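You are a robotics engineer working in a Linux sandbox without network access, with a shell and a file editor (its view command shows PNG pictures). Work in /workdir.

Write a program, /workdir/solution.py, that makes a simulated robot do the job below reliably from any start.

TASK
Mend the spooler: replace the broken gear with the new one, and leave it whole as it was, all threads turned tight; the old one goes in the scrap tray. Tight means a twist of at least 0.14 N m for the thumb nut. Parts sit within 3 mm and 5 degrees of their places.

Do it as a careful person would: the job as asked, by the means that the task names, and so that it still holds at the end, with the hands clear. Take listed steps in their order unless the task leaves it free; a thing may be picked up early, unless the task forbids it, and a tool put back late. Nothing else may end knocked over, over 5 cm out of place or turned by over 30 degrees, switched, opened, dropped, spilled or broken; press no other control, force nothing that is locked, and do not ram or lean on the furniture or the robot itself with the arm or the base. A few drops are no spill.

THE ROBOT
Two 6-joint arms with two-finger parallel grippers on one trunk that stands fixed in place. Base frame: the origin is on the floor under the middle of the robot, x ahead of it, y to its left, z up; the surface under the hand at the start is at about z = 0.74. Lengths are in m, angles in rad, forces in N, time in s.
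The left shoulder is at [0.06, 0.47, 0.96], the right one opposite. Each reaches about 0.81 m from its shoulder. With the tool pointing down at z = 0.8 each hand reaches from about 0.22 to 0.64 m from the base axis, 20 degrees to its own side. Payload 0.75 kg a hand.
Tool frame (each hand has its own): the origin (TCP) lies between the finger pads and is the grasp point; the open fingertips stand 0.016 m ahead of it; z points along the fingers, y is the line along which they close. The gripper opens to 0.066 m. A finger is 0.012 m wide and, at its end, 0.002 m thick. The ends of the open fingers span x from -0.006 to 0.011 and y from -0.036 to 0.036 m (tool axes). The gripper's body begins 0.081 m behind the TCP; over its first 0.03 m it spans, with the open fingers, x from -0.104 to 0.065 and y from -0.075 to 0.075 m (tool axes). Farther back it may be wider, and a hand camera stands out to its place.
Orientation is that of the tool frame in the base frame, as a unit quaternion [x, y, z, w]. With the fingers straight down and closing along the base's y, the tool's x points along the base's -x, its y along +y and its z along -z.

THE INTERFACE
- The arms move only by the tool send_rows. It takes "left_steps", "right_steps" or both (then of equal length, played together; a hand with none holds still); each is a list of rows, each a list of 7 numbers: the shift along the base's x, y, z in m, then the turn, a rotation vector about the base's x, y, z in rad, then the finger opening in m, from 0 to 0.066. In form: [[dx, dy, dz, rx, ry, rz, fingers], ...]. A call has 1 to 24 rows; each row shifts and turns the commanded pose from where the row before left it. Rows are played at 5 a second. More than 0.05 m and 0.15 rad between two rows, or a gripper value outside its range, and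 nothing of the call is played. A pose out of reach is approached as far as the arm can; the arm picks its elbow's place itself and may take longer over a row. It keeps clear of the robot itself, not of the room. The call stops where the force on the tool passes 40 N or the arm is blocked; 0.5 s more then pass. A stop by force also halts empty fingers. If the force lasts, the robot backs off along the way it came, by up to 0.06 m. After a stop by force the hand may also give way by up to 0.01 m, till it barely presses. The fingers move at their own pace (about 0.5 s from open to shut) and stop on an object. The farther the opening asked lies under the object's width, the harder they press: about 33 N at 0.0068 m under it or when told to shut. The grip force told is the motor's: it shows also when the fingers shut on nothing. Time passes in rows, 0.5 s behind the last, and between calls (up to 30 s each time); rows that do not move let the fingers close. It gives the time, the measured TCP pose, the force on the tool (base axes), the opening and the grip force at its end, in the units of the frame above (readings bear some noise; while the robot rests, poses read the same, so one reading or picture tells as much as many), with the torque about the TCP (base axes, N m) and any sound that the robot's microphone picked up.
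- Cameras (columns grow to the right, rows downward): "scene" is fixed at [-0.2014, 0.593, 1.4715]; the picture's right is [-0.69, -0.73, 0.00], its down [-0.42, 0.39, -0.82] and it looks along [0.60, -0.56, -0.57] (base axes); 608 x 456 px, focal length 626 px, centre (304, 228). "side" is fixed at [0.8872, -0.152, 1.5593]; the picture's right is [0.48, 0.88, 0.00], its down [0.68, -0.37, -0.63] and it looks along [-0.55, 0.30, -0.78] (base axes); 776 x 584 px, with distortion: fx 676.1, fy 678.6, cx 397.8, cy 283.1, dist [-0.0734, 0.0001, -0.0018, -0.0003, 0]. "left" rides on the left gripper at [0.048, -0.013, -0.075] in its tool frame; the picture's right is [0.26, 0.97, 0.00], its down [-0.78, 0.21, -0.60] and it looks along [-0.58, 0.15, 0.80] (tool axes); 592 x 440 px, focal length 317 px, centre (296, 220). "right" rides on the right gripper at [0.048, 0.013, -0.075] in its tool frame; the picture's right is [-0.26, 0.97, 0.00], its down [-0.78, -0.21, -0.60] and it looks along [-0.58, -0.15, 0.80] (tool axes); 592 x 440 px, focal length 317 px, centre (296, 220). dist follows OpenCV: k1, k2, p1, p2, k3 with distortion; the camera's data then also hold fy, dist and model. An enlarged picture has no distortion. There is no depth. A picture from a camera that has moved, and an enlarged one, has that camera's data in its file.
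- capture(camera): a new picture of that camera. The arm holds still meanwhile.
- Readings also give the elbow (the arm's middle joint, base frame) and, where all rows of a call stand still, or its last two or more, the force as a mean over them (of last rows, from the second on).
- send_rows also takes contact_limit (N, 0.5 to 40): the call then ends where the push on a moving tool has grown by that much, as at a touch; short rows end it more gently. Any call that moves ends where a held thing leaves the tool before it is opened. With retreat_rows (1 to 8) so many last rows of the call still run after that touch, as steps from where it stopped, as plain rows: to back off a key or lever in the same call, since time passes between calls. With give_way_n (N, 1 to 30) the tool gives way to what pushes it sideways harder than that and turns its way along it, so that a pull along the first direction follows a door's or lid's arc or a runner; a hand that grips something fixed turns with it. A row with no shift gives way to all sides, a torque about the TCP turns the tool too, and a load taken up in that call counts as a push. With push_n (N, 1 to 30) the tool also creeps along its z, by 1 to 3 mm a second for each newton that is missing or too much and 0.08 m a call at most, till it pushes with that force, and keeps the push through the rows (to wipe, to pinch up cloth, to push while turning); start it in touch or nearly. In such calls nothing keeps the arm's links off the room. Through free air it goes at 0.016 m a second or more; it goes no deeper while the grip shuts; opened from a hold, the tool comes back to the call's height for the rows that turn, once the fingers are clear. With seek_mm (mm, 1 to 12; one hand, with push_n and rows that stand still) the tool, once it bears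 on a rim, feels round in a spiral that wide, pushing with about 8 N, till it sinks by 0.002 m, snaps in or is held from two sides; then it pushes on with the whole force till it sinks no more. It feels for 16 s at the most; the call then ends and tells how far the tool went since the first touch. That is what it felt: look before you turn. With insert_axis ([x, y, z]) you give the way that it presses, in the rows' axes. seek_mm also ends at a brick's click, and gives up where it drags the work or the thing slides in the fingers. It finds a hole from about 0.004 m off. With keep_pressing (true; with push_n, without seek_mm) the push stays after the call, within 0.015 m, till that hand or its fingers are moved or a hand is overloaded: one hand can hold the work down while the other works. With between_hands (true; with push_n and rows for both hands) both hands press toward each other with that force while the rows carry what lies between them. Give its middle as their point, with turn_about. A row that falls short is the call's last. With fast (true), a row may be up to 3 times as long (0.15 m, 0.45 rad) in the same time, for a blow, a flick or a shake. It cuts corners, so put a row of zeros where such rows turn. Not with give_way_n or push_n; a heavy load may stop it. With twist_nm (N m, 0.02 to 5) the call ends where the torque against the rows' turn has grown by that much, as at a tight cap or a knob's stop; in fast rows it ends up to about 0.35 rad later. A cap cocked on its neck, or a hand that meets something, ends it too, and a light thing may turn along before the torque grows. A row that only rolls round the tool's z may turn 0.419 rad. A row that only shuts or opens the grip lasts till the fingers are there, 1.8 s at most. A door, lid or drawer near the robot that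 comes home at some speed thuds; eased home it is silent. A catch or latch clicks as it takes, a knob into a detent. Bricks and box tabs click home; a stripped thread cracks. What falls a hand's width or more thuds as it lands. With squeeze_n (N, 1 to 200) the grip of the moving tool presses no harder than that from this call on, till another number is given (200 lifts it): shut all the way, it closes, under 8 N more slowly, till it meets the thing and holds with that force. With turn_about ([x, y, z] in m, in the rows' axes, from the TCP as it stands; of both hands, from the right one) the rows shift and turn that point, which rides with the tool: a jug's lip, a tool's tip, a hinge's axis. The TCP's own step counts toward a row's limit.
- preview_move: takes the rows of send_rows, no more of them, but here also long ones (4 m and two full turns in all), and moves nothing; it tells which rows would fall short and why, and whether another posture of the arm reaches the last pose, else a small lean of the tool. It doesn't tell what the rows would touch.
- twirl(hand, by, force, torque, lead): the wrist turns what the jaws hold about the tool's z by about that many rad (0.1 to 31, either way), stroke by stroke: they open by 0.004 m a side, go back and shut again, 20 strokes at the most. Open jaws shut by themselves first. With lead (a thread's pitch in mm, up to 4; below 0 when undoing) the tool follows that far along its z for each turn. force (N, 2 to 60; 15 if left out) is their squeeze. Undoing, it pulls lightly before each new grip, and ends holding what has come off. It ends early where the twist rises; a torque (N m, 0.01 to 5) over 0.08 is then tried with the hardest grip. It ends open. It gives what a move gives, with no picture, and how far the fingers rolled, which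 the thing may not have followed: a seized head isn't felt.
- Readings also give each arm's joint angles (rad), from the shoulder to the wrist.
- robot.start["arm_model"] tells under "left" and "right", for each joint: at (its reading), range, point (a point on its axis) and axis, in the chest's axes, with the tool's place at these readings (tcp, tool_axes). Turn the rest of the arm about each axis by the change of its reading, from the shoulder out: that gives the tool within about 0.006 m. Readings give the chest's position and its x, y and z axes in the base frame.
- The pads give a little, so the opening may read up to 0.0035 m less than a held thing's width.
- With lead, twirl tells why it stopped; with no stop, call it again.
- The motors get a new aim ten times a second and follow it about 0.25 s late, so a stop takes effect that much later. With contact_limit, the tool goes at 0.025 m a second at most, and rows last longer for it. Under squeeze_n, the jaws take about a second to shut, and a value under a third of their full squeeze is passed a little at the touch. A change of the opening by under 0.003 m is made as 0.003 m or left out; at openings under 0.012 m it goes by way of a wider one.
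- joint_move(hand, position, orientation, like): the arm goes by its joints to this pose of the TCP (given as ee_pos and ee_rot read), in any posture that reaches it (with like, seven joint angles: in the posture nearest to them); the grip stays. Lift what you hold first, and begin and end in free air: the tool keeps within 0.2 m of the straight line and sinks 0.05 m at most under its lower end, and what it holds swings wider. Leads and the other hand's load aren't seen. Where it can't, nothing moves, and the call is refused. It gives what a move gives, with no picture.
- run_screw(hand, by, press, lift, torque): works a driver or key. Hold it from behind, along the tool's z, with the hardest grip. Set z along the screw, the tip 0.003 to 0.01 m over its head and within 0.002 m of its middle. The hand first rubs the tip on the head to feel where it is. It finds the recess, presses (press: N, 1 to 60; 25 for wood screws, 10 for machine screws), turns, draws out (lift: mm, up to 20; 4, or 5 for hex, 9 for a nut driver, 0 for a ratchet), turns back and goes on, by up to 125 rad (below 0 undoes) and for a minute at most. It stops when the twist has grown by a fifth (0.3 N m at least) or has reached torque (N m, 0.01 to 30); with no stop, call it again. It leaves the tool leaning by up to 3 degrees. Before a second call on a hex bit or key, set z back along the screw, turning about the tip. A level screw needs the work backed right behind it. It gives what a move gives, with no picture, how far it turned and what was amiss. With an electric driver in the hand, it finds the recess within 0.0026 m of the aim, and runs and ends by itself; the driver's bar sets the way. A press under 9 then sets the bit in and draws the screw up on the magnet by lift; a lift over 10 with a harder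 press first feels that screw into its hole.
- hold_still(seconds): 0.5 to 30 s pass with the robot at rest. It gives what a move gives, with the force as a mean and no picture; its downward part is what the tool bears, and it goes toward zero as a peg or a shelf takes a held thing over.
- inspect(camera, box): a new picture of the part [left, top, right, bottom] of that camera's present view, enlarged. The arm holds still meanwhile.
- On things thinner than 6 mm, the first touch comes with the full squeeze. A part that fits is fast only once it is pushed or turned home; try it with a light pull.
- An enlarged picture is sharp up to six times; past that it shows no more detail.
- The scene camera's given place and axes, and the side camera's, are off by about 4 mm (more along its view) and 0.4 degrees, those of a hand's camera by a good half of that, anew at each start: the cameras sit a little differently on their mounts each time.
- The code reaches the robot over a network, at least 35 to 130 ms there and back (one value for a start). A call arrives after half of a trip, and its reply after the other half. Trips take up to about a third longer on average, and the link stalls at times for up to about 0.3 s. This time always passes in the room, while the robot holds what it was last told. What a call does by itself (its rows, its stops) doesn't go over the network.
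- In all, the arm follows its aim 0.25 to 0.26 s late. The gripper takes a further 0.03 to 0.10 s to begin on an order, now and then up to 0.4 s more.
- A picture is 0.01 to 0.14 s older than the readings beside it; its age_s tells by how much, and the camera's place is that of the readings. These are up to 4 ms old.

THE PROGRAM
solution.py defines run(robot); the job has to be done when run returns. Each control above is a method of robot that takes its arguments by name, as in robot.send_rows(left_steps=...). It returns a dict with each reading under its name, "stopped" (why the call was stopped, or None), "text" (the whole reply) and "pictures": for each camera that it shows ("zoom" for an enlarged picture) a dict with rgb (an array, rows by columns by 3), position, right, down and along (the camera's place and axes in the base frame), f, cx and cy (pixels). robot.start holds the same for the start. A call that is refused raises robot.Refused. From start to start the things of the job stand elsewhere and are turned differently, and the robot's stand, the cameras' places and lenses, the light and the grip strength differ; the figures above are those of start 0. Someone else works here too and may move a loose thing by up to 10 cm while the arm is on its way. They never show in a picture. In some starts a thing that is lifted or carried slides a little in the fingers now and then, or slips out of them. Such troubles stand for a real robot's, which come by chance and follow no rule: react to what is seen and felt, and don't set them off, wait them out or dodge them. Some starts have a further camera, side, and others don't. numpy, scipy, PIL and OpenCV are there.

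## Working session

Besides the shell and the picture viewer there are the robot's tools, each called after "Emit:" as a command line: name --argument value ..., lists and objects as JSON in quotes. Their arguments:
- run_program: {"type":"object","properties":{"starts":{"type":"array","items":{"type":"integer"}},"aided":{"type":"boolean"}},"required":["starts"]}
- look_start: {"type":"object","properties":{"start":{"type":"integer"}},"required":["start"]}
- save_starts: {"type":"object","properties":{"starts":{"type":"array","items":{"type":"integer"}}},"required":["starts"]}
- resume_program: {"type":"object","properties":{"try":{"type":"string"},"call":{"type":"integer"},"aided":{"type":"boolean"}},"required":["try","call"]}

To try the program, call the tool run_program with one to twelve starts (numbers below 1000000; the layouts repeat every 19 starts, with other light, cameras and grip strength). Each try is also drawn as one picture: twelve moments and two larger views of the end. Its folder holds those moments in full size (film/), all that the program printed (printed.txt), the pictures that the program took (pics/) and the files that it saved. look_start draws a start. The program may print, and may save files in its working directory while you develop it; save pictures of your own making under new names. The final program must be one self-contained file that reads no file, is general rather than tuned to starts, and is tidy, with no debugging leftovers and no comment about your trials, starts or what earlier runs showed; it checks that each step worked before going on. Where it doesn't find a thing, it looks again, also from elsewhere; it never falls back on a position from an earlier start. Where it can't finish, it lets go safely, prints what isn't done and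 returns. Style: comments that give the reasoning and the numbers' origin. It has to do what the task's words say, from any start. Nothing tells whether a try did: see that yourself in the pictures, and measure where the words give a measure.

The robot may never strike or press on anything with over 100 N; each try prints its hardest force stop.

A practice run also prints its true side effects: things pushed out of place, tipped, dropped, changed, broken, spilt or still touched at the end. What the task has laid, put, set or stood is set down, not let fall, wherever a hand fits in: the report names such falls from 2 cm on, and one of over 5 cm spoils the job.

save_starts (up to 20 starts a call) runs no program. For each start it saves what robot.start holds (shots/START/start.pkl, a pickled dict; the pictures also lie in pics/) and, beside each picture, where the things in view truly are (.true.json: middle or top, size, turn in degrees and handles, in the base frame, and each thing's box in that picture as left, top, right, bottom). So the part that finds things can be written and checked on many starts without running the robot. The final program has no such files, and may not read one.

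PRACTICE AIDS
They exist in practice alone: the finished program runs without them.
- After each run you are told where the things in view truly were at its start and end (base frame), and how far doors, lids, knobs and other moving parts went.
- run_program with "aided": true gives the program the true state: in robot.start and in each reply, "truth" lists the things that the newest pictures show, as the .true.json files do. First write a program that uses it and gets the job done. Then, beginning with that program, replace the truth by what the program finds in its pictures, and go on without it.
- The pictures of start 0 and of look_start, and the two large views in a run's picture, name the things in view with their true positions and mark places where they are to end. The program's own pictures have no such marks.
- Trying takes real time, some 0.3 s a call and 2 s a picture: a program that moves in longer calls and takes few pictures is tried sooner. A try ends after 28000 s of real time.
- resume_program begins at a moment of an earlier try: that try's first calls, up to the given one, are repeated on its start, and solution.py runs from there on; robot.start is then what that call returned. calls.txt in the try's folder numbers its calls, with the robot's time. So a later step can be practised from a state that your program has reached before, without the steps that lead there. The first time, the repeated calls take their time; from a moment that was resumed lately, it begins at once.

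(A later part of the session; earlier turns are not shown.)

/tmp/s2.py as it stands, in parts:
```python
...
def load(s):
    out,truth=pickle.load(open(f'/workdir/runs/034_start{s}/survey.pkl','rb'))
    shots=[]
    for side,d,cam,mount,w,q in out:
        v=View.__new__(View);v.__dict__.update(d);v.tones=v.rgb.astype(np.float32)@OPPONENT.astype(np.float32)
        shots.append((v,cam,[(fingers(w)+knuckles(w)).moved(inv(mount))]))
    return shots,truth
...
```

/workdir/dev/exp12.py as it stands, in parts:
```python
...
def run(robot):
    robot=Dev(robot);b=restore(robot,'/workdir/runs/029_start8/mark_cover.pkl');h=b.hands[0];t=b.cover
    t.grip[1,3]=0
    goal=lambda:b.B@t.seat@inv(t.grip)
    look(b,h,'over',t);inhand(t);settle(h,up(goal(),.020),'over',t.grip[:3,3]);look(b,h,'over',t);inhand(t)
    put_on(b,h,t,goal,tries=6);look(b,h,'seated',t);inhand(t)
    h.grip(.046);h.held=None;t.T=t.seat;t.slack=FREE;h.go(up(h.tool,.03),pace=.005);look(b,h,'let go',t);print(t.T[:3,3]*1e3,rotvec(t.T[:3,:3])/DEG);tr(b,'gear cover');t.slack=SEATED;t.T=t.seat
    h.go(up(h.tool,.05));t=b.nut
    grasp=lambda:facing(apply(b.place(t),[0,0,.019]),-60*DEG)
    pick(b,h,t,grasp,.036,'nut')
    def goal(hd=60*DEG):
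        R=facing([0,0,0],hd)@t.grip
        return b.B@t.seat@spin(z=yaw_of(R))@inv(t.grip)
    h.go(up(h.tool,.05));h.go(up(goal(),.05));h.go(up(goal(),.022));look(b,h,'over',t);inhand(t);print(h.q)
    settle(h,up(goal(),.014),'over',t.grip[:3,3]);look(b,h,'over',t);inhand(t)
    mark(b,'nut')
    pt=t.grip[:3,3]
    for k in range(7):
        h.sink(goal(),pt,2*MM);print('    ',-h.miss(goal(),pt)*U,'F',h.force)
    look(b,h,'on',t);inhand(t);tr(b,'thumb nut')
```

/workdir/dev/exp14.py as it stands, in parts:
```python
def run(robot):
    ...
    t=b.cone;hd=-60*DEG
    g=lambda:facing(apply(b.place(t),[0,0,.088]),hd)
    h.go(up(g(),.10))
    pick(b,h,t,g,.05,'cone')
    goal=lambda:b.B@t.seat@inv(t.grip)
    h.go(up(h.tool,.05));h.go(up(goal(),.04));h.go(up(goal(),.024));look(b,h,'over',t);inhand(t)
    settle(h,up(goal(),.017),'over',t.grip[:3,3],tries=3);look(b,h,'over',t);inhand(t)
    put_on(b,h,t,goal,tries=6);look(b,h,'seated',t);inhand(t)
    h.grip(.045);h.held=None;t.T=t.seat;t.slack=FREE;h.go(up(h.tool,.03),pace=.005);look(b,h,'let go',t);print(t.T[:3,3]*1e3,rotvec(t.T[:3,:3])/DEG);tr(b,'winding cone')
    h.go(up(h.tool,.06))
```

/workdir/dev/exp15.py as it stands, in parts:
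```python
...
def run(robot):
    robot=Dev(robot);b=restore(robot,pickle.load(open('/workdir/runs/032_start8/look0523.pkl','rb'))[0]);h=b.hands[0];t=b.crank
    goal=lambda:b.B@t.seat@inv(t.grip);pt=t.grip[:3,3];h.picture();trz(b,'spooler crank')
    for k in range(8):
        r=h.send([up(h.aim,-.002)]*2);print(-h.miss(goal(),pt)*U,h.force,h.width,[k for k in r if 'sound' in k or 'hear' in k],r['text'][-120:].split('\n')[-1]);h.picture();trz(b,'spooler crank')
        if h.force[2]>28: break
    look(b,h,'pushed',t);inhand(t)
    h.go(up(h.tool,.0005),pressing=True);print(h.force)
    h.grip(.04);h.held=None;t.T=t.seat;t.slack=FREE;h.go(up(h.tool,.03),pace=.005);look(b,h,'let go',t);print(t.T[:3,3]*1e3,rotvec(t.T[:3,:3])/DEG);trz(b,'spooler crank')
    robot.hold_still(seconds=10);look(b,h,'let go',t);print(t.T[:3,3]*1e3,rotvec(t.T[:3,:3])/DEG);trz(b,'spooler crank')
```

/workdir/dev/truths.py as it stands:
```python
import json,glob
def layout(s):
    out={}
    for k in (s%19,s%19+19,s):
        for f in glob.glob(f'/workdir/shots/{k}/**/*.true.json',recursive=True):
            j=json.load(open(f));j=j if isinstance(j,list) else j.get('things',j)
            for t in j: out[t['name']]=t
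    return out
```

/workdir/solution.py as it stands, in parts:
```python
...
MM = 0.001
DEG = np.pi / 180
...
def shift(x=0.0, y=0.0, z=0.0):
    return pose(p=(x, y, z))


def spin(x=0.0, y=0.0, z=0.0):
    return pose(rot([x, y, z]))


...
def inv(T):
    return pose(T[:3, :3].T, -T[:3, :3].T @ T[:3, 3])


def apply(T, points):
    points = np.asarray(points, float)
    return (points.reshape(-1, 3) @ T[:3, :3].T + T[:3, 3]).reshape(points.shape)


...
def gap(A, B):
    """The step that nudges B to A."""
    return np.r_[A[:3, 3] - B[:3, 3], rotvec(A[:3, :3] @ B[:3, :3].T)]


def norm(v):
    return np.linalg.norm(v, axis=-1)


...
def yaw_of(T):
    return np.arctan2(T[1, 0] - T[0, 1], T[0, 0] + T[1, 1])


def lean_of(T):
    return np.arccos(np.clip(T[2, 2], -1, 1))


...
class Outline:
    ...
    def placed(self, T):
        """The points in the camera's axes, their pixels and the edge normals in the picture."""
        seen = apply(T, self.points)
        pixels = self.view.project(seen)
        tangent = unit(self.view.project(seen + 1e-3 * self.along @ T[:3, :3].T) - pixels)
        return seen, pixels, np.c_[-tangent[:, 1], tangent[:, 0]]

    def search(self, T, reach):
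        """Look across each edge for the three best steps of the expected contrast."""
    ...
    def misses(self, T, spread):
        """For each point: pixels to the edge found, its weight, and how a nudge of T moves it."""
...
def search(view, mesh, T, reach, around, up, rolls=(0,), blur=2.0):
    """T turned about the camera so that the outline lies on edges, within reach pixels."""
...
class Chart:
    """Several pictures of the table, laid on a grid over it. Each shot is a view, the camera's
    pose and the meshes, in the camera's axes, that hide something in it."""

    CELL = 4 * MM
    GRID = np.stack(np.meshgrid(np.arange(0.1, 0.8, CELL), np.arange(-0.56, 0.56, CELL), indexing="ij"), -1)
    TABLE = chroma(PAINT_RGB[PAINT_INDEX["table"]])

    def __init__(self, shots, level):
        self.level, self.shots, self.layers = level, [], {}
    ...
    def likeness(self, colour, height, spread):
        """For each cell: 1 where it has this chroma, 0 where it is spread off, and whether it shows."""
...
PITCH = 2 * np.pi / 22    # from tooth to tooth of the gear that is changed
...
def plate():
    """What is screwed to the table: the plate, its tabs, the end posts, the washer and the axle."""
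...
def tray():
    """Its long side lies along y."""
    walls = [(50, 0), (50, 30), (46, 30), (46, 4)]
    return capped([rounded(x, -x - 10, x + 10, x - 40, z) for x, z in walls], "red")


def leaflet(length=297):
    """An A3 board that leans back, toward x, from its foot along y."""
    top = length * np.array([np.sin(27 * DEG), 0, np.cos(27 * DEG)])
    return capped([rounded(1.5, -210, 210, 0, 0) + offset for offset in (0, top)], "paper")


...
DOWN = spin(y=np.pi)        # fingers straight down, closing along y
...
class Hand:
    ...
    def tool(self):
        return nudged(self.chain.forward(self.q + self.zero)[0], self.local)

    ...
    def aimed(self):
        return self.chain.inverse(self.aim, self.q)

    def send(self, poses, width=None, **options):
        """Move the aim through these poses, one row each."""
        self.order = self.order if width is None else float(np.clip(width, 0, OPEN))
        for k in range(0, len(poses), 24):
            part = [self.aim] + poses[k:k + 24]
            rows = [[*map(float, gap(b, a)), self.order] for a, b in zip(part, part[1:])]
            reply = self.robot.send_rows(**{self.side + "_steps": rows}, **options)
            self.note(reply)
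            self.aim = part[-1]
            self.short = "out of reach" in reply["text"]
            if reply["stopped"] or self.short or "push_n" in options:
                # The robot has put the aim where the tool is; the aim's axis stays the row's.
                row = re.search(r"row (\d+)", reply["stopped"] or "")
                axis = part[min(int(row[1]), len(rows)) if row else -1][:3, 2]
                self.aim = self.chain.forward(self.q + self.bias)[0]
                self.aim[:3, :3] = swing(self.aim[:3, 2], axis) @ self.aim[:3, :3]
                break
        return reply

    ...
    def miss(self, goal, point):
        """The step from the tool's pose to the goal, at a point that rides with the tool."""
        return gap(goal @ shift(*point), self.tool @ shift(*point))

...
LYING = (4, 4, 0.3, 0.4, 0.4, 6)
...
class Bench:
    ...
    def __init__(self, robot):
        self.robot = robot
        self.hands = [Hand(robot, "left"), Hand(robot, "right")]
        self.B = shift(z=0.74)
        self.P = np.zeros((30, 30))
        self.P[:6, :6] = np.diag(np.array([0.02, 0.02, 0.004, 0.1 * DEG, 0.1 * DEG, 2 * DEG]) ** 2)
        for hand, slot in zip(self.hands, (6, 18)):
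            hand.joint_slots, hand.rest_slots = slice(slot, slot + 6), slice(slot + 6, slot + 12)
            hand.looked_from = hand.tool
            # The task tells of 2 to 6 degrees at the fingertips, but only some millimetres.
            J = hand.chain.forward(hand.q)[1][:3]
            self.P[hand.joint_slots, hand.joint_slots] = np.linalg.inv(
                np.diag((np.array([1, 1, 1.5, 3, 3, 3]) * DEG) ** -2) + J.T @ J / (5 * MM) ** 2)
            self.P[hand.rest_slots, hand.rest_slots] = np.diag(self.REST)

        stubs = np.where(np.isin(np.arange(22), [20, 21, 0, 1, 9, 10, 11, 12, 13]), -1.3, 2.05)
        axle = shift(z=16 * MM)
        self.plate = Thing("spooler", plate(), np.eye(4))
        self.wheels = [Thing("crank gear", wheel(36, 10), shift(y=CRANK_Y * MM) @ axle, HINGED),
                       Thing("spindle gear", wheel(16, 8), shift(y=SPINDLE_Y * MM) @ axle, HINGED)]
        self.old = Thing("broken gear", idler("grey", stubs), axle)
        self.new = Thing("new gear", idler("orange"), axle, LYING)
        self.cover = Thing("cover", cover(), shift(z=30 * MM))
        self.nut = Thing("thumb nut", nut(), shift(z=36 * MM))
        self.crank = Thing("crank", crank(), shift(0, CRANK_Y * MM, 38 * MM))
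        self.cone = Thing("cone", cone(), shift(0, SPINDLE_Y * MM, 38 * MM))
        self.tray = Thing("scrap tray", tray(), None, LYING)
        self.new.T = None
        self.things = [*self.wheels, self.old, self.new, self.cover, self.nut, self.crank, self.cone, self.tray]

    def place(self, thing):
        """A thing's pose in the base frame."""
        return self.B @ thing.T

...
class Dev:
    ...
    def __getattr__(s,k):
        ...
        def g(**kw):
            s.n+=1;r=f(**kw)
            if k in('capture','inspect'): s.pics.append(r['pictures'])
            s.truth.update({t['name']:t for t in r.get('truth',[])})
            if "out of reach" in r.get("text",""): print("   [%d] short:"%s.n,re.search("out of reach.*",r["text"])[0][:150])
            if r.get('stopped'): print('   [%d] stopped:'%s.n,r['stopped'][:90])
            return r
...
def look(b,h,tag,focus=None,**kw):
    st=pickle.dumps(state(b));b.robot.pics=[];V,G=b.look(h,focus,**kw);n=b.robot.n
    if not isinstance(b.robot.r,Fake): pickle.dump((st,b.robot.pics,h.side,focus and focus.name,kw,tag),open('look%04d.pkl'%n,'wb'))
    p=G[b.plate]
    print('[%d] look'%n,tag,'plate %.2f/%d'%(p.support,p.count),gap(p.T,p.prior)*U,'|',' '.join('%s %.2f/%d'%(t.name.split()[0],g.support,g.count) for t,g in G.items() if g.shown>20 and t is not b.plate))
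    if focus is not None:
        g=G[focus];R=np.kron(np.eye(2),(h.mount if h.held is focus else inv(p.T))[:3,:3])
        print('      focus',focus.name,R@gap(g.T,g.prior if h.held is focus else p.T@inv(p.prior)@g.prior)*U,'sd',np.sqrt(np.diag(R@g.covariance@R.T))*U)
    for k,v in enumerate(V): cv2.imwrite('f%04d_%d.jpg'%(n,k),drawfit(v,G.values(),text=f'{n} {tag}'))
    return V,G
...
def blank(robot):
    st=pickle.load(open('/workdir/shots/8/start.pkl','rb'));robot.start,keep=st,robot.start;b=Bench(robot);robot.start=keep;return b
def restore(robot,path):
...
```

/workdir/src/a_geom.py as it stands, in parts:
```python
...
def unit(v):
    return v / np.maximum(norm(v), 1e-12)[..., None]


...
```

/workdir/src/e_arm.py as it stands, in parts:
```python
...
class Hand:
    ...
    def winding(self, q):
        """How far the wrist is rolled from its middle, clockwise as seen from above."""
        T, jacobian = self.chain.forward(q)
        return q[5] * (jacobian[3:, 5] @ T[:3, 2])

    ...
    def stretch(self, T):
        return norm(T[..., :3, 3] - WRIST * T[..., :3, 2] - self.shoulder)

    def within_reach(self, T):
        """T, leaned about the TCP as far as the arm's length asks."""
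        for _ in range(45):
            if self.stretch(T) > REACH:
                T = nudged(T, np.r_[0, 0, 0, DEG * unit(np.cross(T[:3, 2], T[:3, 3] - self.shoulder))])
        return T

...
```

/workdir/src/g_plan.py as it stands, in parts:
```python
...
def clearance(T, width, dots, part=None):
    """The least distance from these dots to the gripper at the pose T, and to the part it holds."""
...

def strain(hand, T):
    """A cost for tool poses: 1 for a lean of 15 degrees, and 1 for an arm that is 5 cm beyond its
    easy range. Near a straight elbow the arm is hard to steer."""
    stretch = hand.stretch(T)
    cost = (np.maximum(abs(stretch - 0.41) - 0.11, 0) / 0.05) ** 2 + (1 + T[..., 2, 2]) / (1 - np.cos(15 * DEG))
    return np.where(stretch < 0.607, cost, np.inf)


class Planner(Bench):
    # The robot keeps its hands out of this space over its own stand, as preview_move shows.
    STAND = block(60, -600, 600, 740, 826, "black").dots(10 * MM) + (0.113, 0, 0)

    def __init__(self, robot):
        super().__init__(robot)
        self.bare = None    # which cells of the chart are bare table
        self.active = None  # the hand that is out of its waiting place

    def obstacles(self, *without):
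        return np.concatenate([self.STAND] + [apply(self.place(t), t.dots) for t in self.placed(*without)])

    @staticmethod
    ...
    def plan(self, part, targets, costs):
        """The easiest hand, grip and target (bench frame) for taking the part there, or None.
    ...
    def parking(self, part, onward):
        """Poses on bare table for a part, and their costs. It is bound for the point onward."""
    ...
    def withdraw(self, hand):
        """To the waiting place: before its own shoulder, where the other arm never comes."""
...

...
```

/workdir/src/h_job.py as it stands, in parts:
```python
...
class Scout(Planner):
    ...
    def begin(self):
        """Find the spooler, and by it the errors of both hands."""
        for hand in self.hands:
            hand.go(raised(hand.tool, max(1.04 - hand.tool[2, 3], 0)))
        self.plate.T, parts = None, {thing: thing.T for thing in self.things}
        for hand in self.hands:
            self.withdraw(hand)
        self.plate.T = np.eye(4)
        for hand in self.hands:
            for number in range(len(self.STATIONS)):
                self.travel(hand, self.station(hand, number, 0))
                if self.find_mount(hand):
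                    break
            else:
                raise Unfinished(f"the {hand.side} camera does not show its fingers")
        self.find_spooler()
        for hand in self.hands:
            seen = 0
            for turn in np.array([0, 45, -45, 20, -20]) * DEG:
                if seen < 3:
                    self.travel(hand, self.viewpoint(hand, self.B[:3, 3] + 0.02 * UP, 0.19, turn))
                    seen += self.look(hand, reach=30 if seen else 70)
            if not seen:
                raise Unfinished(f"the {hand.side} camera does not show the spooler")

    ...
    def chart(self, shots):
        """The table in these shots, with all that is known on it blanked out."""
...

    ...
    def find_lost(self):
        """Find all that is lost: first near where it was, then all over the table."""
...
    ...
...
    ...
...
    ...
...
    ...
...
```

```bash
                shots = [self.shot(hand, self.station(hand, number, turn))
                         for hand in hands for number in range(len(self.STATIONS))]
                if self.bare is None:
                    self.find_leaflet(shots)
                    self.bare = self.chart(shots).bare()
                for thing in self.lost():
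                    self.pick_out(thing, shots)
        if self.lost():
            raise Unfinished("not found: the " + ", the ".join(thing.name for thing in self.lost()))


# ---------------------------------------------------------------- the job

class Mechanic(Scout):
    STROKE = 2.6    # the roll joint ends at 3.05 rad either way
    LEAD = 1 * MM   # the nut has an M6 thread

    def bring(self, part, aims, finish):
        """Take a part to one of the poses that aims() lists with their costs, and finish there.
        Whatever goes wrong, the next attempt starts from what is then seen and felt."""
        troubled = False
        for _ in range(10):
            try:
                if troubled:
                    self.recover()
                troubled = False
                self.find_lost()
                # Where no grip serves both ends, the part is set down between and taken anew.
                between = self.parking(part, apply(self.B, aims()[0][0][:3, 3]))
                if part.T is not None:
                    choice = self.plan(part, *aims()) or self.plan(part, *between)
                    if not choice:
                        raise Unfinished(f"no grip reaches the {part.name}")
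                    self.pick(choice[0], part, choice[1])
                choice = self.plan(part, *aims())
                if choice and finish(choice[0], part, choice[2]):
                    return
                if part.T is None:
                    choice = self.plan(part, *between)
                    if not choice:
                        raise Unfinished(f"no place to set down the {part.name}")
                    self.lay(choice[0], part, choice[2])
            except Retry as trouble:
                print("trying again:", trouble)
                troubled = True
        raise Unfinished(f"the {part.name} could not be put in its place")

    def recover(self):
        """Back off upward, letting go of what is not carried."""
        hand = self.active
        if hand is None:
            return
        if hand.lost_hold():
            part, hand.held = hand.held, None
            part.last = inv(self.B) @ hand.tool @ part.grip
        hand.relax()
        if not hand.held and hand.order == 0:
            hand.grip(hand.width + 14 * MM, squeeze_n=200)
        hand.go(hand.within_reach(raised(hand.tool, 30 * MM)), pace=6 * MM)

    # -------- taking

    def pick(self, hand, part, grip):
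        if part is self.nut and part.slack != LYING:
            grip = inv(self.place(part)) @ hand.wound(self.place(part) @ grip, self.STROKE)
        planned = part.T
        self.travel(hand, self.place(part) @ grip @ shift(z=-0.07), part.opening)
        self.sight(hand, part, 40)
        if norm(gap(part.T, planned)[:3]) > 8 * MM:
            raise Retry(f"the {part.name} is not where it was")
        hand.go(raised(self.place(part) @ grip, 18 * MM), pace=0.015)
        hand.settle(raised(self.place(part) @ grip, 18 * MM), across=1.5 * MM, height=3 * MM)
        self.sight(hand, part)
        if hand.advance(self.place(part) @ grip, step=3 * MM) > 2.5 * MM:
            raise Retry(f"the fingers met something on the way to the {part.name}")
        self.close_on(hand, part, self.place(part) @ grip)
        if part is self.nut and part.slack != LYING:
            self.unscrew(hand)
        lift = 8 * MM + (part.engaged if part.slack != LYING else 10 * MM)
        hand.held, part.T = part, None
        hand.go(raised(hand.tool, lift), pace=4 * MM)
        self.look(hand, part)

    def sight(self, hand, thing, reach=0):
        """Look at a thing that has to be there."""
        if not self.look(hand, thing, reach) and not (thing.T is not None and self.look(hand, thing, 40)):
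            if thing.slack in (LYING, FREE):
                thing.T = None
                raise Retry(f"the {thing.name} is not where it was")
            if not self.guesses[self.plate].seen:
                raise Retry("the spooler does not show")

    def close_on(self, hand, part, T, squeeze=200):
        hand.settle(T, across=1 * MM, height=1 * MM, tries=4)
        hand.relax()
        hand.grip(0, squeeze_n=squeeze)
        if abs(hand.width - part.width) > 5 * MM:
            raise Retry(f"the fingers missed the {part.name}")
        part.grip = inv(hand.tool) @ self.place(part)

    # -------- setting down

    def let_go(self, hand, part, T, slack):
        hand.held, part.T, part.last, part.slack = None, T, T, slack
        hand.grip(part.width + 14 * MM, squeeze_n=200)
        hand.relax()
        hand.go(hand.within_reach(raised(hand.tool, 28 * MM)), pace=5 * MM)

    def lay(self, hand, part, target):
        """Set the part down on the table, or in the tray."""
        def goal(height):
            return raised(self.B @ target @ inv(part.grip), height)

        self.travel(hand, goal(20 * MM))
        self.look(hand, part)
        hand.settle(goal(8 * MM), part.grip[:3, 3], across=2 * MM, height=3 * MM)
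        # Heights away from the spooler are good to a few mm, so the table is felt for.
        if hand.advance(goal(-5 * MM), part.grip[:3, 3]) > 10 * MM:
            raise Retry(f"something lies where the {part.name} was to go")
        self.let_go(hand, part, target, LYING)
        self.sight(hand, part, 30)
        return True

    def park(self, part):
        self.bring(part, lambda: self.parking(part, self.B[:3, 3]), self.lay)

    def scrap(self, part):
        def in_tray():
            turns = np.arange(0, 360, 15) * DEG
            return np.array([self.tray.T @ shift(z=4 * MM) @ spin(z=turn) for turn in turns]), 0 * turns

        def lay_in(hand, _, target):
            planned = self.tray.T
            self.travel(hand, self.B @ target @ inv(part.grip) @ shift(z=-0.06))
            self.sight(hand, self.tray, 40)
            if norm(gap(self.tray.T, planned)[:3]) > 10 * MM:
                raise Retry("the tray is not where it was")
            return self.lay(hand, part, self.tray.T @ inv(planned) @ target)

        self.bring(part, in_tray, lay_in)

    # -------- putting together

    def insert(self, hand, part, target, depth=0.0):
        """Lower the part onto its pins or shaft, till it is within depth of the target.
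        A bore catches from 1.3 mm off, about as far as friction scatters a small move. So the
        part is lowered gently, and where it meets a rim it is lifted and aimed anew."""
        def goal(height):
            return raised(self.B @ target @ inv(part.grip), height)

        self.travel(hand, goal(part.engaged + 10 * MM))
        left = part.engaged
        for peck in range(18):
            if peck % 3 == 0:
                self.look(hand, part)
                hand.settle(goal(left + 6 * MM), part.grip[:3, 3], height=2 * MM)
                self.look(hand, part)
            aside = shift(*(peck >= 4) * MM * np.array([np.cos(2.4 * peck), np.sin(2.4 * peck)]))
            hand.settle(aside @ goal(left + 4 * MM), part.grip[:3, 3], 0.6 * MM, 2 * MM, tries=3)
            left = hand.advance(aside @ goal(-1 * MM), part.grip[:3, 3]) - 1 * MM
            if left < depth + 2.5 * MM:
                return
            hand.go(goal(left + 5 * MM), pressing=True)
        raise Retry(f"the {part.name} does not go on")

    def sits(self, hand, part, target):
        """Judge by a fit that is free to find the part anywhere near."""
        seen = self.look(hand, part)
        if part.T is None or not seen:
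            return False
        off = gap(part.T, target)
        if norm(off[:3]) > 2 * MM or norm(off[3:5]) > 2.5 * DEG or (part is self.crank and abs(off[5]) > 3.5 * DEG):
            return False
        part.T, part.slack = target, SEATED
        return True

    def seat(self, hand, part, target):
        hand.snapped = False
        self.insert(hand, part, target)
        # Crank and cone snap onto their shafts at about 15 N; at 26 N the fingers slide on them.
        hand.press(22 if part in (self.crank, self.cone) else 4)
        hand.relax()
        self.let_go(hand, part, target, FREE)
        return self.sits(hand, part, target)

    def mount(self, part):
        turns = np.arange(22) * PITCH if part is self.new else np.arange(24) * 15 * DEG if part is self.nut else [0]
        targets = np.array([part.seat @ spin(z=turn) for turn in turns])
        self.bring(part, lambda: (targets, np.zeros(len(targets))), self.screw_on if part is self.nut else self.seat)

    # -------- the nut

    def regrip(self, hand, winding, squeeze=200):
        """Let go of the nut on its stud, roll the wrist back and take it again."""
        def goal():
            return hand.wound(self.place(self.nut) @ self.nut.grips[0], winding)

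        hand.grip(self.nut.opening, squeeze_n=200)
        hand.go(raised(hand.tool, 3 * MM), pressing=True)
        hand.relax()
        hand.roll(winding - hand.winding(hand.q))
        hand.settle(goal(), across=1.5 * MM, tries=3)
        self.look(hand, self.nut)
        self.close_on(hand, self.nut, goal(), squeeze)

    def unscrew(self, hand):
        nut = self.nut
        nut.slack = THREADED
        for stroke in range(16):
            if stroke:
                self.regrip(hand, self.STROKE)
            hand.roll(-2 * self.STROKE)
            nut.T = nut.last = raised(nut.T, self.LEAD * self.STROKE / np.pi)
            if hand.advance(raised(hand.tool, 4 * MM), way=1) < 1.5 * MM:    # it follows a light pull
                return
        raise Unfinished("the thumb nut does not come off")

    def screw_on(self, hand, nut, target):
        if norm(nut.grip[:2, 3]) > 2 * MM or lean_of(DOWN @ nut.grip) > 4 * DEG:
            return False    # it would wobble as the tool rolls: set it down and take it anew
        target = inv(self.B) @ hand.wound(self.B @ target @ inv(nut.grip), -self.STROKE) @ nut.grip
        self.insert(hand, nut, target, 4.8 * MM)    # it rests 5 to 6 mm high on the thread's start
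        height = (inv(self.B) @ hand.tool @ nut.grip)[2, 3] - nut.seat[2, 3]
        hand.held, nut.T, nut.slack = None, raised(nut.seat, height), THREADED
        # The squeeze limits the twist: at 24 N the pads slip on the nut at about 0.27 N m.
        squeeze, running = 24, []
        for stroke in range(16):
            if stroke:
                self.regrip(hand, -self.STROKE, squeeze)
            height = nut.T[2, 3] - nut.seat[2, 3]
            if height > 3.5 * MM:
                hand.press(4)    # a light push lets the thread catch
            if height > 2.5 * MM:
                hand.roll(self.STROKE)
                running.append(hand.twist)
                hand.roll(self.STROKE)
                running.append(hand.twist)
            else:
                twist = self.turn_home(hand, np.median(running or [hand.twist]))
                if twist > 0.2:    # 0.14 is asked; the rest covers the reading's noise and friction
                    self.let_go(hand, nut, nut.seat, FREE)
                    return self.sits(hand, nut, nut.seat)
                squeeze += 4 * (twist > 0.1)
            nut.T = nut.last = raised(nut.T, -min(self.LEAD * self.STROKE / np.pi, height))
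        raise Retry("the thumb nut does not get tight")

    def turn_home(self, hand, running):
        """One stroke in short pieces. Gives the twist, beyond that of free running, at its end."""
        twist = 0
        while hand.winding(hand.q) < self.STROKE - 0.4 and twist <= 0.2:
            hand.roll(0.6)
            twist = running - hand.twist
            if twist > 0.1:    # a single reading is noisy
                twists = []
                for _ in range(5):
                    hand.roll(0.03)
                    twists.append(running - hand.twist)
                twist = np.mean(twists)
        return twist

    # -------- the whole

    def steps(self):
        """The leaflet's order backward as far as the gear, and forward again."""
        return ([(f"the {p.name} taken off", self.park, p) for p in (self.cone, self.crank, self.nut, self.cover)]
                + [("the broken gear put in the scrap tray", self.scrap, self.old)]
                + [(f"the {p.name} put on", self.mount, p)
                   for p in (self.new, self.cover, self.nut, self.crank, self.cone)])


def run(robot):
    mechanic = Mechanic(robot)
    steps = mechanic.steps()
    mechanic.begin()
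    while steps:
        _, do, part = steps[0]
        do(part)
        steps.pop(0)
    mechanic.withdraw(mechanic.active)
E
```

```text
(no output)
```

```bash
cd /workdir && python3 - <<'E'
s=open('src/h_job.py').read()
s=s.replace('''        self.plate.T, parts = None, {thing: thing.T for thing in self.things}
        for hand in self.hands:
            self.withdraw(hand)
        self.plate.T = np.eye(4)
''','''        for hand in self.hands:
            self.withdraw(hand)
''')
s=s.replace('''                    self.pick(choice[0], part, choice[1])
                choice''','''                    self.pick(choice[0], part, choice[1])
                    self.find_lost()
                choice''')
s=s.replace('''            return self.lay(hand, part, self.tray.T @ inv(planned) @ target)

        self.bring(part, in_tray, lay_in)
''','''            self.lay(hand, part, self.tray.T @ inv(planned) @ target)
            return self.tray.T is not None and norm(gap(part.T, self.tray.T)[:2]) < 25 * MM

        self.bring(part, in_tray, lay_in)
        self.things.remove(part)
''')
open('src/h_job.py','w').write(s)
E
cat > dev/tail.py <<'E'


# ======================= development wrapper =======================
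import pickle,time,traceback,os
np.set_printoptions(precision=1,suppress=True,linewidth=250)
U=np.array([1e3,1e3,1e3,57.3,57.3,57.3])
LOG=[None,None]
def log(*a):
    t='[%d] '%(LOG[1].n if LOG[1] else 0)+' '.join(str(x) for x in a)
    if LOG[0]: LOG[0].write(t+'\n');LOG[0].flush()
    else: print(t)
class Dev:
    def __init__(s,robot): s.r=robot;s.n=0;s.pics=[];s.start=robot.start;s.Refused=robot.Refused;s.time=0;s.truth={t['name']:t for t in robot.start.get('truth',[])}
    def __getattr__(s,k):
        f=getattr(s.r,k)
        def g(**kw):
            s.n+=1;r=f(**kw);s.time=r.get('time_s',s.time)
            if k in('capture','inspect'): s.pics.append(r['pictures'])
            s.truth.update({t['name']:t for t in r.get('truth',[])})
            if "out of reach" in r.get("text",""): log("!! short:",re.search("out of reach.*",r["text"])[0][:200])
            if r.get('stopped'): log('!! stopped:',r['stopped'][:200])
            if r.get('heard'): log('!! heard:',r['heard'])
            return r
        return g
def drawfit(view,guesses,gamma=0.8,text=''):
    im=np.ascontiguousarray(np.uint8(255*(view.rgb[...,::-1]/255.)**gamma))
    for g in guesses:
        for o in g.outlines:
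            if o.view is not view: continue
            _,px,_=o.placed(g.T)
            w=o.misses(g.T,1.5*view.blur)[1] if hasattr(o,'found') else np.ones(len(px))
            for p,v in list(zip(px,w))[::2]:
                cv2.circle(im,tuple(np.int32(p*16)),12,(0,255,0) if v>0.4 else (255,0,255),-1,cv2.LINE_AA,4)
    cv2.putText(im,text,(5,im.shape[0]-8),0,.55,(0,255,255),2)
    return im
def allthings(b): return [b.plate,b.leaflet,b.tray,b.new,b.old,b.cover,b.nut,b.crank,b.cone,*b.wheels]
def state(b):
    H=[{a:(v.__dict__ if a=='chain' else v.name if a=='held' and v else v) for a,v in h.__dict__.items() if a!='robot'} for h in b.hands]
    return dict(n=b.robot.n,B=b.B,P=b.P,H=H,bare=b.bare,active=b.active and b.active.side,names=[t.name for t in b.things],step=getattr(b,'step',-1),
                T=[{k:v for k,v in t.__dict__.items() if k in('T','grip','slack','last','origin')} for t in allthings(b)])
def restore(robot,S):
    st=pickle.load(open('/workdir/shots/8/start.pkl','rb'));robot.start,keep=st,robot.start;b=Mechanic(robot);robot.start=keep
    robot.n,b.B,b.P,b.bare,b.step=S['n'],S['B'],S['P'],S['bare'],S['step']
    by={t.name:t for t in allthings(b)};b.things=[by[n] for n in S['names']]
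    for t,v in zip(allthings(b),S['T']): t.__dict__.update(v)
    for h,d in zip(b.hands,S['H']):
        if h.side==S['active']: b.active=h
        for a,v in d.items():
            if a=='chain': h.chain.__dict__.update(v)
            elif a=='held' and v: h.held=by[v]
            else: setattr(h,a,v)
    return b
TRUE={'cone':'winding cone','crank':'spooler crank','cover':'gear cover'}
def tru(b,t):
    x=b.robot.truth.get(TRUE.get(t.name,t.name));return x and '%s y%s t%s'%(x['centre'],x['yaw'],x['tilt'])
def wrapm(cls,name):
    def deco(f):
        old=getattr(cls,name);setattr(cls,name,lambda s,*a,**k:f(old,s,*a,**k))
    return deco
def short(t): return {'spooler':'plate','crank gear':'W1','spindle gear':'W2','broken gear':'old','new gear':'new','thumb nut':'nut','scrap tray':'tray'}.get(t.name,t.name)
@wrapm(Bench,'look')
def _(old,b,h,focus=None,reach=0):
    S=pickle.dumps(state(b));b.robot.pics=[];t0=time.process_time();seen=old(b,h,focus,reach);n=b.robot.n;G=b.guesses;p=G[b.plate];f=focus or b.plate
    if LOG[0]: pickle.dump((S,b.robot.pics,h.side,focus and focus.name,reach),open('look%04d.pkl'%n,'wb'))
    g=G[f];R=np.kron(np.eye(2),(h.mount if h.held is f else inv(p.T))[:3,:3])
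    log('look',h.side[0],short(f),'OK' if seen else 'NOT SEEN','%.1fs'%(time.process_time()-t0),'dP',gap(p.T,p.prior)*U,' '.join('%s %.2f/%d'%(short(t),x.support,x.count) for t,x in G.items() if x.shown>30),
        *(['| d',R@gap(g.T,g.prior if h.held is f else p.T@inv(p.prior)@g.prior)*U] if focus else []),*(['inhand',apply(f.grip,f.hold)*1e3] if h.held is f else []))
    if LOG[0]:
        for k,v in enumerate(b.views): cv2.imwrite('f%04d_%d.jpg'%(n,k),drawfit(v,G.values(),text=f'{n} {h.side} {short(f)}'))
    return seen
@wrapm(Hand,'advance')
def _(old,h,goal,point=(0,0,0),**k):
    tr=[(h.miss(goal,point),h.force)];of=h.follow
    def fo(*a,**kk): of(*a,**kk);tr.append((h.miss(goal,point),h.force))
    h.follow=fo
    try: left=old(h,goal,point,**k)
    finally: del h.follow
    log('advance left %.1f'%(left*1e3),'xy',tr[-1][0][:2]*1e3,'z/F',' '.join('%.1f/%.0f'%(-m[2]*1e3,f[2]) for m,f in tr));return left
@wrapm(Hand,'settle')
def _(old,h,goal,point=(0,0,0),*a,**k):
    n=h.robot.n;old(h,goal,point,*a,**k);log('  settle',h.robot.n-n,h.miss(goal,point)*U)
@wrapm(Hand,'press')
def _(old,h,force):
    n=h.robot.n;f=h.force[2];z=h.tool[2,3];old(h,force);log('press',h.robot.n-n,'F %.1f -> %.1f dz %.1f'%(f,h.force[2],(h.tool[2,3]-z)*1e3),'snapped',h.snapped)
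@wrapm(Hand,'roll')
def _(old,h,a):
    T=h.tool;old(h,a);log('  roll %.2f twist %.2f lag %.3f w %.1f'%(a,h.twist,h.winding(h.aimed())-h.winding(h.q),h.width*1e3),'drift',gap(h.tool,T)[:3]*1e3,'F',h.force)
@wrapm(Hand,'grip')
def _(old,h,w,**k):
    old(h,w,**k)
    if w==0: log('grip w %.1f'%(h.width*1e3),k)
def descr(T):
    return '%s hd %.0f lean %.0f'%(np.round(T[:3,3]*1e3).astype(int),yaw_of(T@DOWN)/DEG,lean_of(T@DOWN)/DEG)
@wrapm(Planner,'plan')
def _(old,b,part,targets,costs):
    t0=time.process_time();c=old(b,part,targets,costs)
    if c:
        h,g,T=c;d=b.obstacles(part);ends=([b.place(part)@g] if part.T is not None else [])+[b.B@T@g]
        log('plan',short(part),h.side,' -> '.join('%s s%.3f c%.0f'%(descr(e),h.stretch(e),1e3*clearance(e,part.opening,d)) for e in ends),'%.1fs'%(time.process_time()-t0))
    else: log('plan',short(part),'NONE %.1fs'%(time.process_time()-t0))
    return c
@wrapm(Planner,'travel')
def _(old,b,h,goal,width=None):
    n=b.robot.n;old(b,h,goal,width);log('travel',h.side[0],descr(goal),'calls',b.robot.n-n,'miss',gap(h.within_reach(goal),h.tool)*U)
@wrapm(Chart,'find')
def _(old,c,*a):
    sc,T=old(c,*a);log('find %.2f'%sc,np.round(T[:2,3]*1e3),'%.0f'%(yaw_of(T)/DEG));return sc,T
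@wrapm(Scout,'find_leaflet')
def _(old,b,shots):
    old(b,shots);log('leaflet',b.leaflet.T is not None and (apply(b.place(b.leaflet),[.0965,0,0])*1e3,yaw_of(b.place(b.leaflet))/DEG-90),tru(b,b.leaflet))
    if LOG[0]: cv2.imwrite('bare.png',np.uint8(np.clip(b.chart(shots).likeness(Chart.TABLE,0,.2)*170+85,0,255))[::-1,::-1])
@wrapm(Mechanic,'sits')
def _(old,b,h,part,target):
    r=old(b,h,part,target);g=b.guesses[part];log('sits',short(part),r,gap(inv(b.guesses[b.plate].T)@g.T,target)*U,tru(b,part));return r
@wrapm(Mechanic,'recover')
def _(old,b):
    log('!! RECOVER');old(b)
class Fake:
    Refused=Exception
    def __init__(s,pics): s.p=list(pics);s.start={}
    def capture(s,**k): return dict(pictures=s.p.pop(0))
    inspect=capture
def replay(path):
    S,pics,side,focus,reach=pickle.load(open(path,'rb'));b=restore(Dev(Fake(pics)),pickle.loads(S));h=b.hands[side=='right']
    return b,h,focus and [t for t in allthings(b) if t.name==focus][0],reach
_print=print
def print(*a,**k):
    _print(*a,**k)
    if LOG[0]: log('!! PRINT',*a)
def run(robot):
    robot=Dev(robot);LOG[:]=open('log.txt','w'),robot;t0=time.time();c0=time.process_time()
    try:
        if RESUME: b=restore(robot,pickle.load(open(RESUME,'rb')))
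        else: b=Mechanic(robot);b.begin();b.step=0;log('B',b.B[:3,3]*1e3,yaw_of(b.B)/DEG,tru(b,b.nut),'zero',[h.zero/DEG for h in b.hands])
        steps=b.steps()
        for k in range(b.step,STOP):
            b.step=k;pickle.dump(state(b),open('mark%d.pkl'%k,'wb'));log('=== STEP',k,steps[k][0],'t',robot.time)
            steps[k][1](steps[k][2])
        b.withdraw(b.active);print('DONE')
    except Exception as e:
        log(traceback.format_exc());print('FAILED',repr(e))
    print('calls',robot.n,'sim %.0f real %.0f cpu %.0f'%(robot.time,time.time()-t0,time.process_time()-c0))
E
cat > dev/mk.sh <<'E'
#!/bin/bash
# usage: mk.sh [STOP] [RESUME]
cd /workdir; (cat src/*.py dev/tail.py; echo "STOP=${1:-10}"; if [ -n "$2" ]; then echo "RESUME='/workdir/runs/$2'"; else echo "RESUME=None"; fi) > solution.py; python3 -c "import ast;ast.parse(open('solution.py').read())"; python3 -m pyflakes solution.py 2>/dev/null | grep -v "unused\|redefin" | head
E
chmod +x dev/mk.sh; cat > dev/dw.py <<'E'
import glob,os
os.chdir('/tmp')
for f in sorted(glob.glob('/workdir/src/*.py'))+['/workdir/dev/tail.py']:
    exec(compile(open(f).read(),f,'exec'))
from plot import panel,grid
def R(n,s=None): return sorted(glob.glob('/workdir/runs/%03d_start%s'%(n,'*' if s is None else s)))[-1]+'/'
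E
cat > /tmp/p1.py <<'E'
from dw import *
from truths import layout
# offline planning test on all layouts
EXTRA={3:(.74,.027,-81),13:(.719,.024,-90),18:(.72,.064,-90)}
def world(s):
    class Rb: start=pickle.load(open('/workdir/shots/8/start.pkl','rb'));Refused=Exception
    b=Mechanic(Dev(Rb));L=layout(s);b.B=shift(*L['thumb nut']['centre'][:2],.74)
    def rel(c,yaw): return inv(b.B)@shift(c[0],c[1],.74)@spin(z=yaw*DEG)
    b.new.T=rel(L['new gear']['centre'],0);b.new.slack=LYING;b.tray.T=rel(L['scrap tray']['centre'],L['scrap tray']['yaw']+90)
    x,y,yaw=(*L['leaflet']['centre'][:2],L['leaflet']['yaw']) if 'leaflet' in L else EXTRA[s]
    b.leaflet.T=rel((x,y),yaw+90)@shift(x=-.0965)
    g=Chart.GRID-b.B[:2,3];b.bare=(g[...,0]>-.23)&(g[...,0]<.38)&(g[...,1]>-.39)&(g[...,1]<.42)
    l=apply(inv(b.place(b.leaflet)),np.dstack([Chart.GRID,0*g[...,0]]));b.bare&=~((l[...,0]>-.005)&(abs(l[...,1])<.215+.6*l[...,0]))
    return b
def move(b,p,aims):
    for k in range(3):
        c=b.plan(p,*aims())
        if c: p.T=c[2];b.active=c[0];return
        c=b.plan(p,*b.parking(p,apply(b.B,aims()[0][0][:3,3])))
        if not c: break
        p.T=c[2];b.active=c[0]
    print('FAIL',p.name)
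import sys
for s in map(int,sys.argv[1:]):
    print('---',s);b=world(s)
    for p in (b.cone,b.crank,b.nut,b.cover): move(b,p,lambda:b.parking(p,b.B[:3,3]))
    turns=np.arange(0,360,15)*DEG
    move(b,b.old,lambda:(np.array([b.tray.T@shift(z=.004)@spin(z=t) for t in turns]),0*turns))
    for p in (b.new,b.cover,b.nut,b.crank,b.cone):
        turns=np.arange(22)*PITCH if p is b.new else np.arange(24)*15*DEG if p is b.nut else [0]
        move(b,p,lambda:(np.array([p.seat@spin(z=t) for t in turns]),np.zeros(len(turns))))
E
dev/py /tmp/p1.py 8 3 13 | cut -c5-
```

```text
8
plan cone left [369  29 866] hd 105 lean 0 s0.549 c63 -> [403 403 828] hd 105 lean 0 s0.356 c78 0.1s
plan crank left [370 123 801] hd 90 lean 12 s0.499 c9 -> [430 262 765] hd 135 lean 6 s0.402 c30 0.1s
plan nut left [370  64 795] hd 90 lean 0 s0.512 c3 -> [276 112 759] hd 90 lean 0 s0.418 c13 0.1s
plan cover left [370  74 787] hd -90 lean 6 s0.521 c6 -> [266 448 757] hd -0 lean 6 s0.228 c18 0.1s
plan old NONE 2.8s
plan old left [370  66 775] hd 105 lean 6 s0.529 c4 -> [276 194 759] hd 105 lean 6 s0.370 c12 0.4s
plan old NONE 4.4s
plan old left [278 189 758] hd -60 lean 0 s0.355 c20 -> [278 189 758] hd -60 lean 0 s0.355 c20 0.2s
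plan old NONE 4.5s
plan old left [278 189 758] hd -60 lean 0 s0.355 c20 -> [278 189 758] hd -60 lean 0 s0.355 c20 0.2s
 broken gear
plan new left [222  51 758] hd 180 lean 0 s0.449 c14 -> [369  61 774] hd -115 lean 0 s0.512 c4 0.6s
plan cover left [266 448 757] hd -0 lean 6 s0.228 c18 -> [370  74 787] hd -90 lean 6 s0.521 c4 0.0s
plan nut left [276 112 759] hd 0 lean 0 s0.418 c22 -> [370  64 795] hd 90 lean 0 s0.512 c3 1.5s
plan crank left [430 262 765] hd 135 lean 6 s0.402 c30 -> [370 123 801] hd 90 lean 12 s0.499 c9 0.1s
plan cone left [403 403 828] hd 105 lean 0 s0.356 c78 -> [369  29 866] hd 105 lean 0 s0.549 c63 0.0s
3
plan cone right [ 516 -125  866] hd -165 lean 6 s0.563 c61 -> [ 384 -289  828] hd -165 lean 6 s0.358 c139 0.1s
plan crank right [519 -34 800] hd -100 lean 18 s0.585 c9 -> [ 515 -350  766] hd -99 lean 3 s0.461 c42 0.0s
plan nut right [520 -86 795] hd 90 lean 0 s0.600 c3 -> [ 420 -192  759] hd 90 lean 0 s0.455 c18 0.1s
plan cover right [520 -76 787] hd -90 lean 6 s0.593 c6 -> [ 538 -416  757] hd -0 lean 6 s0.502 c13 0.0s
plan old NONE 0.0s
plan old right [519 -91 774] hd -105 lean 12 s0.562 c3 -> [355  27 758] hd -105 lean 12 s0.538 c63 0.3s
plan old NONE 5.5s
plan old left [353  32 758] hd 180 lean 0 s0.527 c26 -> [497 256 758] hd 180 lean 0 s0.487 c29 0.1s
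plan old NONE 5.2s
plan old left [503 256 758] hd 0 lean 0 s0.492 c29 -> [503 256 758] hd 0 lean 0 s0.492 c29 0.1s
 broken gear
plan new right [ 397 -103  758] hd 30 lean 6 s0.518 c32 -> [518 -90 774] hd -117 lean 6 s0.576 c4 4.2s
plan cover right [ 538 -416  757] hd -0 lean 6 s0.502 c13 -> [520 -76 787] hd -90 lean 6 s0.593 c3 0.0s
plan nut right [ 420 -192  759] hd 105 lean 0 s0.455 c23 -> [520 -86 795] hd 90 lean 0 s0.600 c3 1.8s
plan crank right [ 515 -350  766] hd -99 lean 3 s0.461 c42 -> [519 -34 800] hd -100 lean 18 s0.585 c9 0.0s
plan cone right [ 384 -289  828] hd -165 lean 6 s0.358 c139 -> [ 516 -125  866] hd -165 lean 6 s0.563 c61 0.0s
13
plan cone left [466  28 866] hd 150 lean 12 s0.570 c60 -> [560 386 828] hd 150 lean 12 s0.473 c111 0.1s
plan crank left [470 124 801] hd 90 lean 6 s0.552 c9 -> [324  74 764] hd 90 lean 13 s0.441 c53 0.0s
plan nut left [470  64 795] hd 90 lean 0 s0.578 c3 -> [372 176 759] hd 90 lean 0 s0.429 c14 0.1s
plan cover left [470  82 787] hd 90 lean 6 s0.551 c6 -> [276 194 757] hd 90 lean 6 s0.334 c26 0.1s
plan old NONE 1.8s
plan old left [470  62 775] hd -105 lean 6 s0.568 c4 -> [516 286 759] hd -105 lean 6 s0.489 c16 0.4s
plan old NONE 5.3s
plan old left [519 290 758] hd 30 lean 0 s0.493 c20 -> [471 402 758] hd 30 lean 0 s0.416 c23 0.1s
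plan old NONE 3.7s
plan old left [471 402 758] hd 30 lean 0 s0.416 c23 -> [471 402 758] hd 30 lean 0 s0.416 c23 0.1s
 broken gear
plan new left [546  25 758] hd 165 lean 18 s0.605 c5 -> [471  71 774] hd 83 lean 18 s0.538 c4 0.2s
plan cover left [276 194 757] hd 90 lean 6 s0.334 c26 -> [470  82 787] hd 90 lean 6 s0.551 c5 0.0s
plan nut left [372 176 759] hd 75 lean 0 s0.429 c16 -> [470  64 795] hd -90 lean 0 s0.578 c3 1.6s
plan crank left [324  74 764] hd 90 lean 13 s0.441 c53 -> [470 124 801] hd 90 lean 6 s0.552 c9 0.0s
plan cone left [560 386 828] hd 150 lean 12 s0.473 c88 -> [466  28 866] hd 150 lean 12 s0.570 c60 0.0s
```

```bash
cd /workdir && python3 - <<'E'
s=open('src/g_plan.py').read()
a=s.index('def strain');b=s.index('class Planner')
s=s[:a]+'''def strain(hand, T):
    """A cost for tool poses: 1 for a lean of 15 degrees, and 1 for an arm that is 5 cm beyond its
    easy range. It rises steeply toward a straight elbow, where the arm is hard to steer.
    Other things being equal, the camera is to look away from the shoulder."""
    stretch = hand.stretch(T)
    cost = (np.maximum(abs(stretch - 0.41) - 0.11, 0) / 0.05) ** 2 + (np.maximum(stretch - 0.585, 0) / 0.007) ** 2
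    cost += (1 + T[..., 2, 2]) / (1 - np.cos(15 * DEG))
    cost += 0.2 * (1 + (unit(T[..., :2, 3] - hand.shoulder[:2]) * T[..., :2, 0]).sum(-1))
    return np.where(stretch < 0.608, cost, np.inf)


'''+s[b:]
s=s.replace('''        return np.concatenate([self.STAND] + [apply(self.place(t), t.dots) for t in self.placed(*without)])
''','''        """Dots on all that stands on the table, but for what is as flat as the tray's floor."""
        dots = np.concatenate([self.STAND] + [apply(self.place(t), t.dots) for t in self.placed(*without)])
        return dots[dots[:, 2] > self.B[2, 3] + 6 * MM]
''')
open('src/g_plan.py','w').write(s)
E
dev/py /tmp/p1.py 0 1 2 3 4 5 6 7 8 9 10 11 12 13 14 15 16 17 18 > /tmp/plans.txt; grep -E "^---|NONE|FAIL|plan old|plan new" /tmp/plans.txt | sed 's/^\[0\] plan //'
```

```text
--- 0
old left [420  62 775] hd -105 lean 6 s0.532 c4 -> [526 312 763] hd -9 lean 6 s0.471 c8 0.4s
new left [274  40 758] hd -30 lean 0 s0.481 c16 -> [419  61 774] hd -112 lean 0 s0.544 c4 2.7s
--- 1
old left [470  62 775] hd -105 lean 6 s0.568 c4 -> [339 306 763] hd 39 lean 6 s0.317 c8 0.4s
new left [314 -72 759] hd -60 lean 12 s0.558 c49 -> [470  64 775] hd -93 lean 12 s0.550 c4 0.9s
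--- 2
old left [420 -36 775] hd -75 lean 12 s0.583 c3 -> [282 221 763] hd -13 lean 12 s0.301 c7 0.2s
new right [341  35 759] hd 0 lean 6 s0.568 c20 -> [421 -34 775] hd 65 lean 6 s0.546 c4 1.2s
--- 3
old NONE 0.0s
old right [520 -86 775] hd 75 lean 12 s0.566 c3 -> [356  32 759] hd 75 lean 12 s0.543 c63 0.2s
old left [358  29 758] hd -60 lean 0 s0.532 c40 -> [401 186 762] hd 10 lean 0 s0.444 c8 0.6s
new right [ 397 -103  758] hd 30 lean 6 s0.518 c32 -> [518 -90 774] hd -117 lean 6 s0.576 c4 1.8s
--- 4
old left [420 -36 775] hd -75 lean 12 s0.583 c3 -> [462 225 763] hd -24 lean 12 s0.430 c7 0.2s
new right [ 417 -209  759] hd 0 lean 6 s0.425 c34 -> [421 -34 775] hd 65 lean 6 s0.546 c4 3.0s
--- 5
old left [420  12 775] hd -105 lean 6 s0.570 c4 -> [341 252 763] hd -1 lean 6 s0.339 c8 0.3s
new left [349 -24 759] hd 0 lean 6 s0.562 c13 -> [421  12 775] hd -65 lean 6 s0.563 c4 0.9s
--- 6
old left [371  60 774] hd -75 lean 6 s0.534 c4 -> [335 346 762] hd -7 lean 6 s0.322 c8 0.6s
new left [277 -93 759] hd -75 lean 6 s0.582 c19 -> [369  62 775] hd -108 lean 6 s0.500 c4 1.8s
--- 7
old left [420  12 775] hd -105 lean 6 s0.570 c4 -> [380 290 763] hd 7 lean 6 s0.350 c8 0.3s
new left [291  -1 759] hd 15 lean 6 s0.520 c32 -> [421  12 775] hd -67 lean 6 s0.563 c4 3.4s
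--- 8
old left [371  60 774] hd -75 lean 6 s0.534 c4 -> [248 304 762] hd 24 lean 6 s0.260 c8 0.4s
new left [222  51 758] hd 180 lean 0 s0.449 c14 -> [369  61 774] hd -115 lean 0 s0.512 c4 0.4s
--- 9
old NONE 0.0s
old right [520 -86 775] hd 75 lean 12 s0.566 c3 -> [356  48 759] hd 75 lean 12 s0.557 c30 0.2s
old left [358  45 758] hd -60 lean 0 s0.518 c37 -> [457 176 762] hd -34 lean 0 s0.494 c8 0.5s
new right [ 442 -296  759] hd 0 lean 6 s0.401 c56 -> [521 -84 775] hd 65 lean 6 s0.582 c4 1.8s
--- 10
old left [468 -30 774] hd 105 lean 18 s0.589 c3 -> [461 184 762] hd 167 lean 18 s0.436 c4 0.2s
new right [ 361 -131  759] hd 0 lean 6 s0.440 c35 -> [471 -34 775] hd 65 lean 6 s0.579 c4 2.0s
--- 11
old left [370  62 775] hd -105 lean 6 s0.500 c4 -> [418 377 763] hd -11 lean 6 s0.349 c8 0.6s
new left [ 303 -101  759] hd -60 lean 12 s0.580 c29 -> [370  64 775] hd -93 lean 12 s0.480 c4 1.8s
--- 12
old left [370 -85 776] hd -90 lean 18 s0.583 c4 -> [388 226 764] hd 16 lean 18 s0.375 c5 0.3s
new right [ 225 -326  758] hd 15 lean 12 s0.258 c10 -> [371 -81 774] hd 80 lean 12 s0.535 c4 0.5s
--- 13
old left [470  62 775] hd -105 lean 6 s0.568 c4 -> [376 325 763] hd 25 lean 6 s0.334 c8 0.4s
new left [545  25 758] hd 165 lean 24 s0.587 c4 -> [471  72 774] hd 83 lean 24 s0.527 c4 0.1s
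--- 14
old left [470  62 775] hd -105 lean 6 s0.568 c4 -> [364 265 763] hd 7 lean 6 s0.351 c8 0.5s
new left [353  66 759] hd 15 lean 6 s0.491 c24 -> [471  62 775] hd -67 lean 6 s0.559 c4 3.0s
--- 15
old left [470 112 775] hd -105 lean 6 s0.535 c4 -> [419 425 763] hd -12 lean 6 s0.341 c8 0.4s
new left [305 -26 759] hd -45 lean 6 s0.534 c45 -> [469 112 775] hd -110 lean 6 s0.537 c4 2.6s
--- 16
old left [371  18 774] hd 75 lean 6 s0.535 c4 -> [236 192 762] hd -19 lean 6 s0.346 c8 0.4s
new left [394 177 759] hd -60 lean 6 s0.425 c12 -> [369  12 775] hd -109 lean 6 s0.540 c4 1.8s
--- 17
old left [371 110 774] hd -75 lean 6 s0.495 c4 -> [308 416 762] hd -3 lean 6 s0.275 c8 0.3s
new left [308  11 758] hd 15 lean 0 s0.522 c11 -> [369 111 774] hd -116 lean 0 s0.473 c4 1.9s
--- 18
old left [470  62 775] hd -105 lean 6 s0.568 c4 -> [507 277 763] hd -20 lean 6 s0.466 c8 0.4s
new right [ 522 -131  760] hd 30 lean 24 s0.493 c60 -> [469  62 776] hd 63 lean 24 s0.591 c4 0.3s
```

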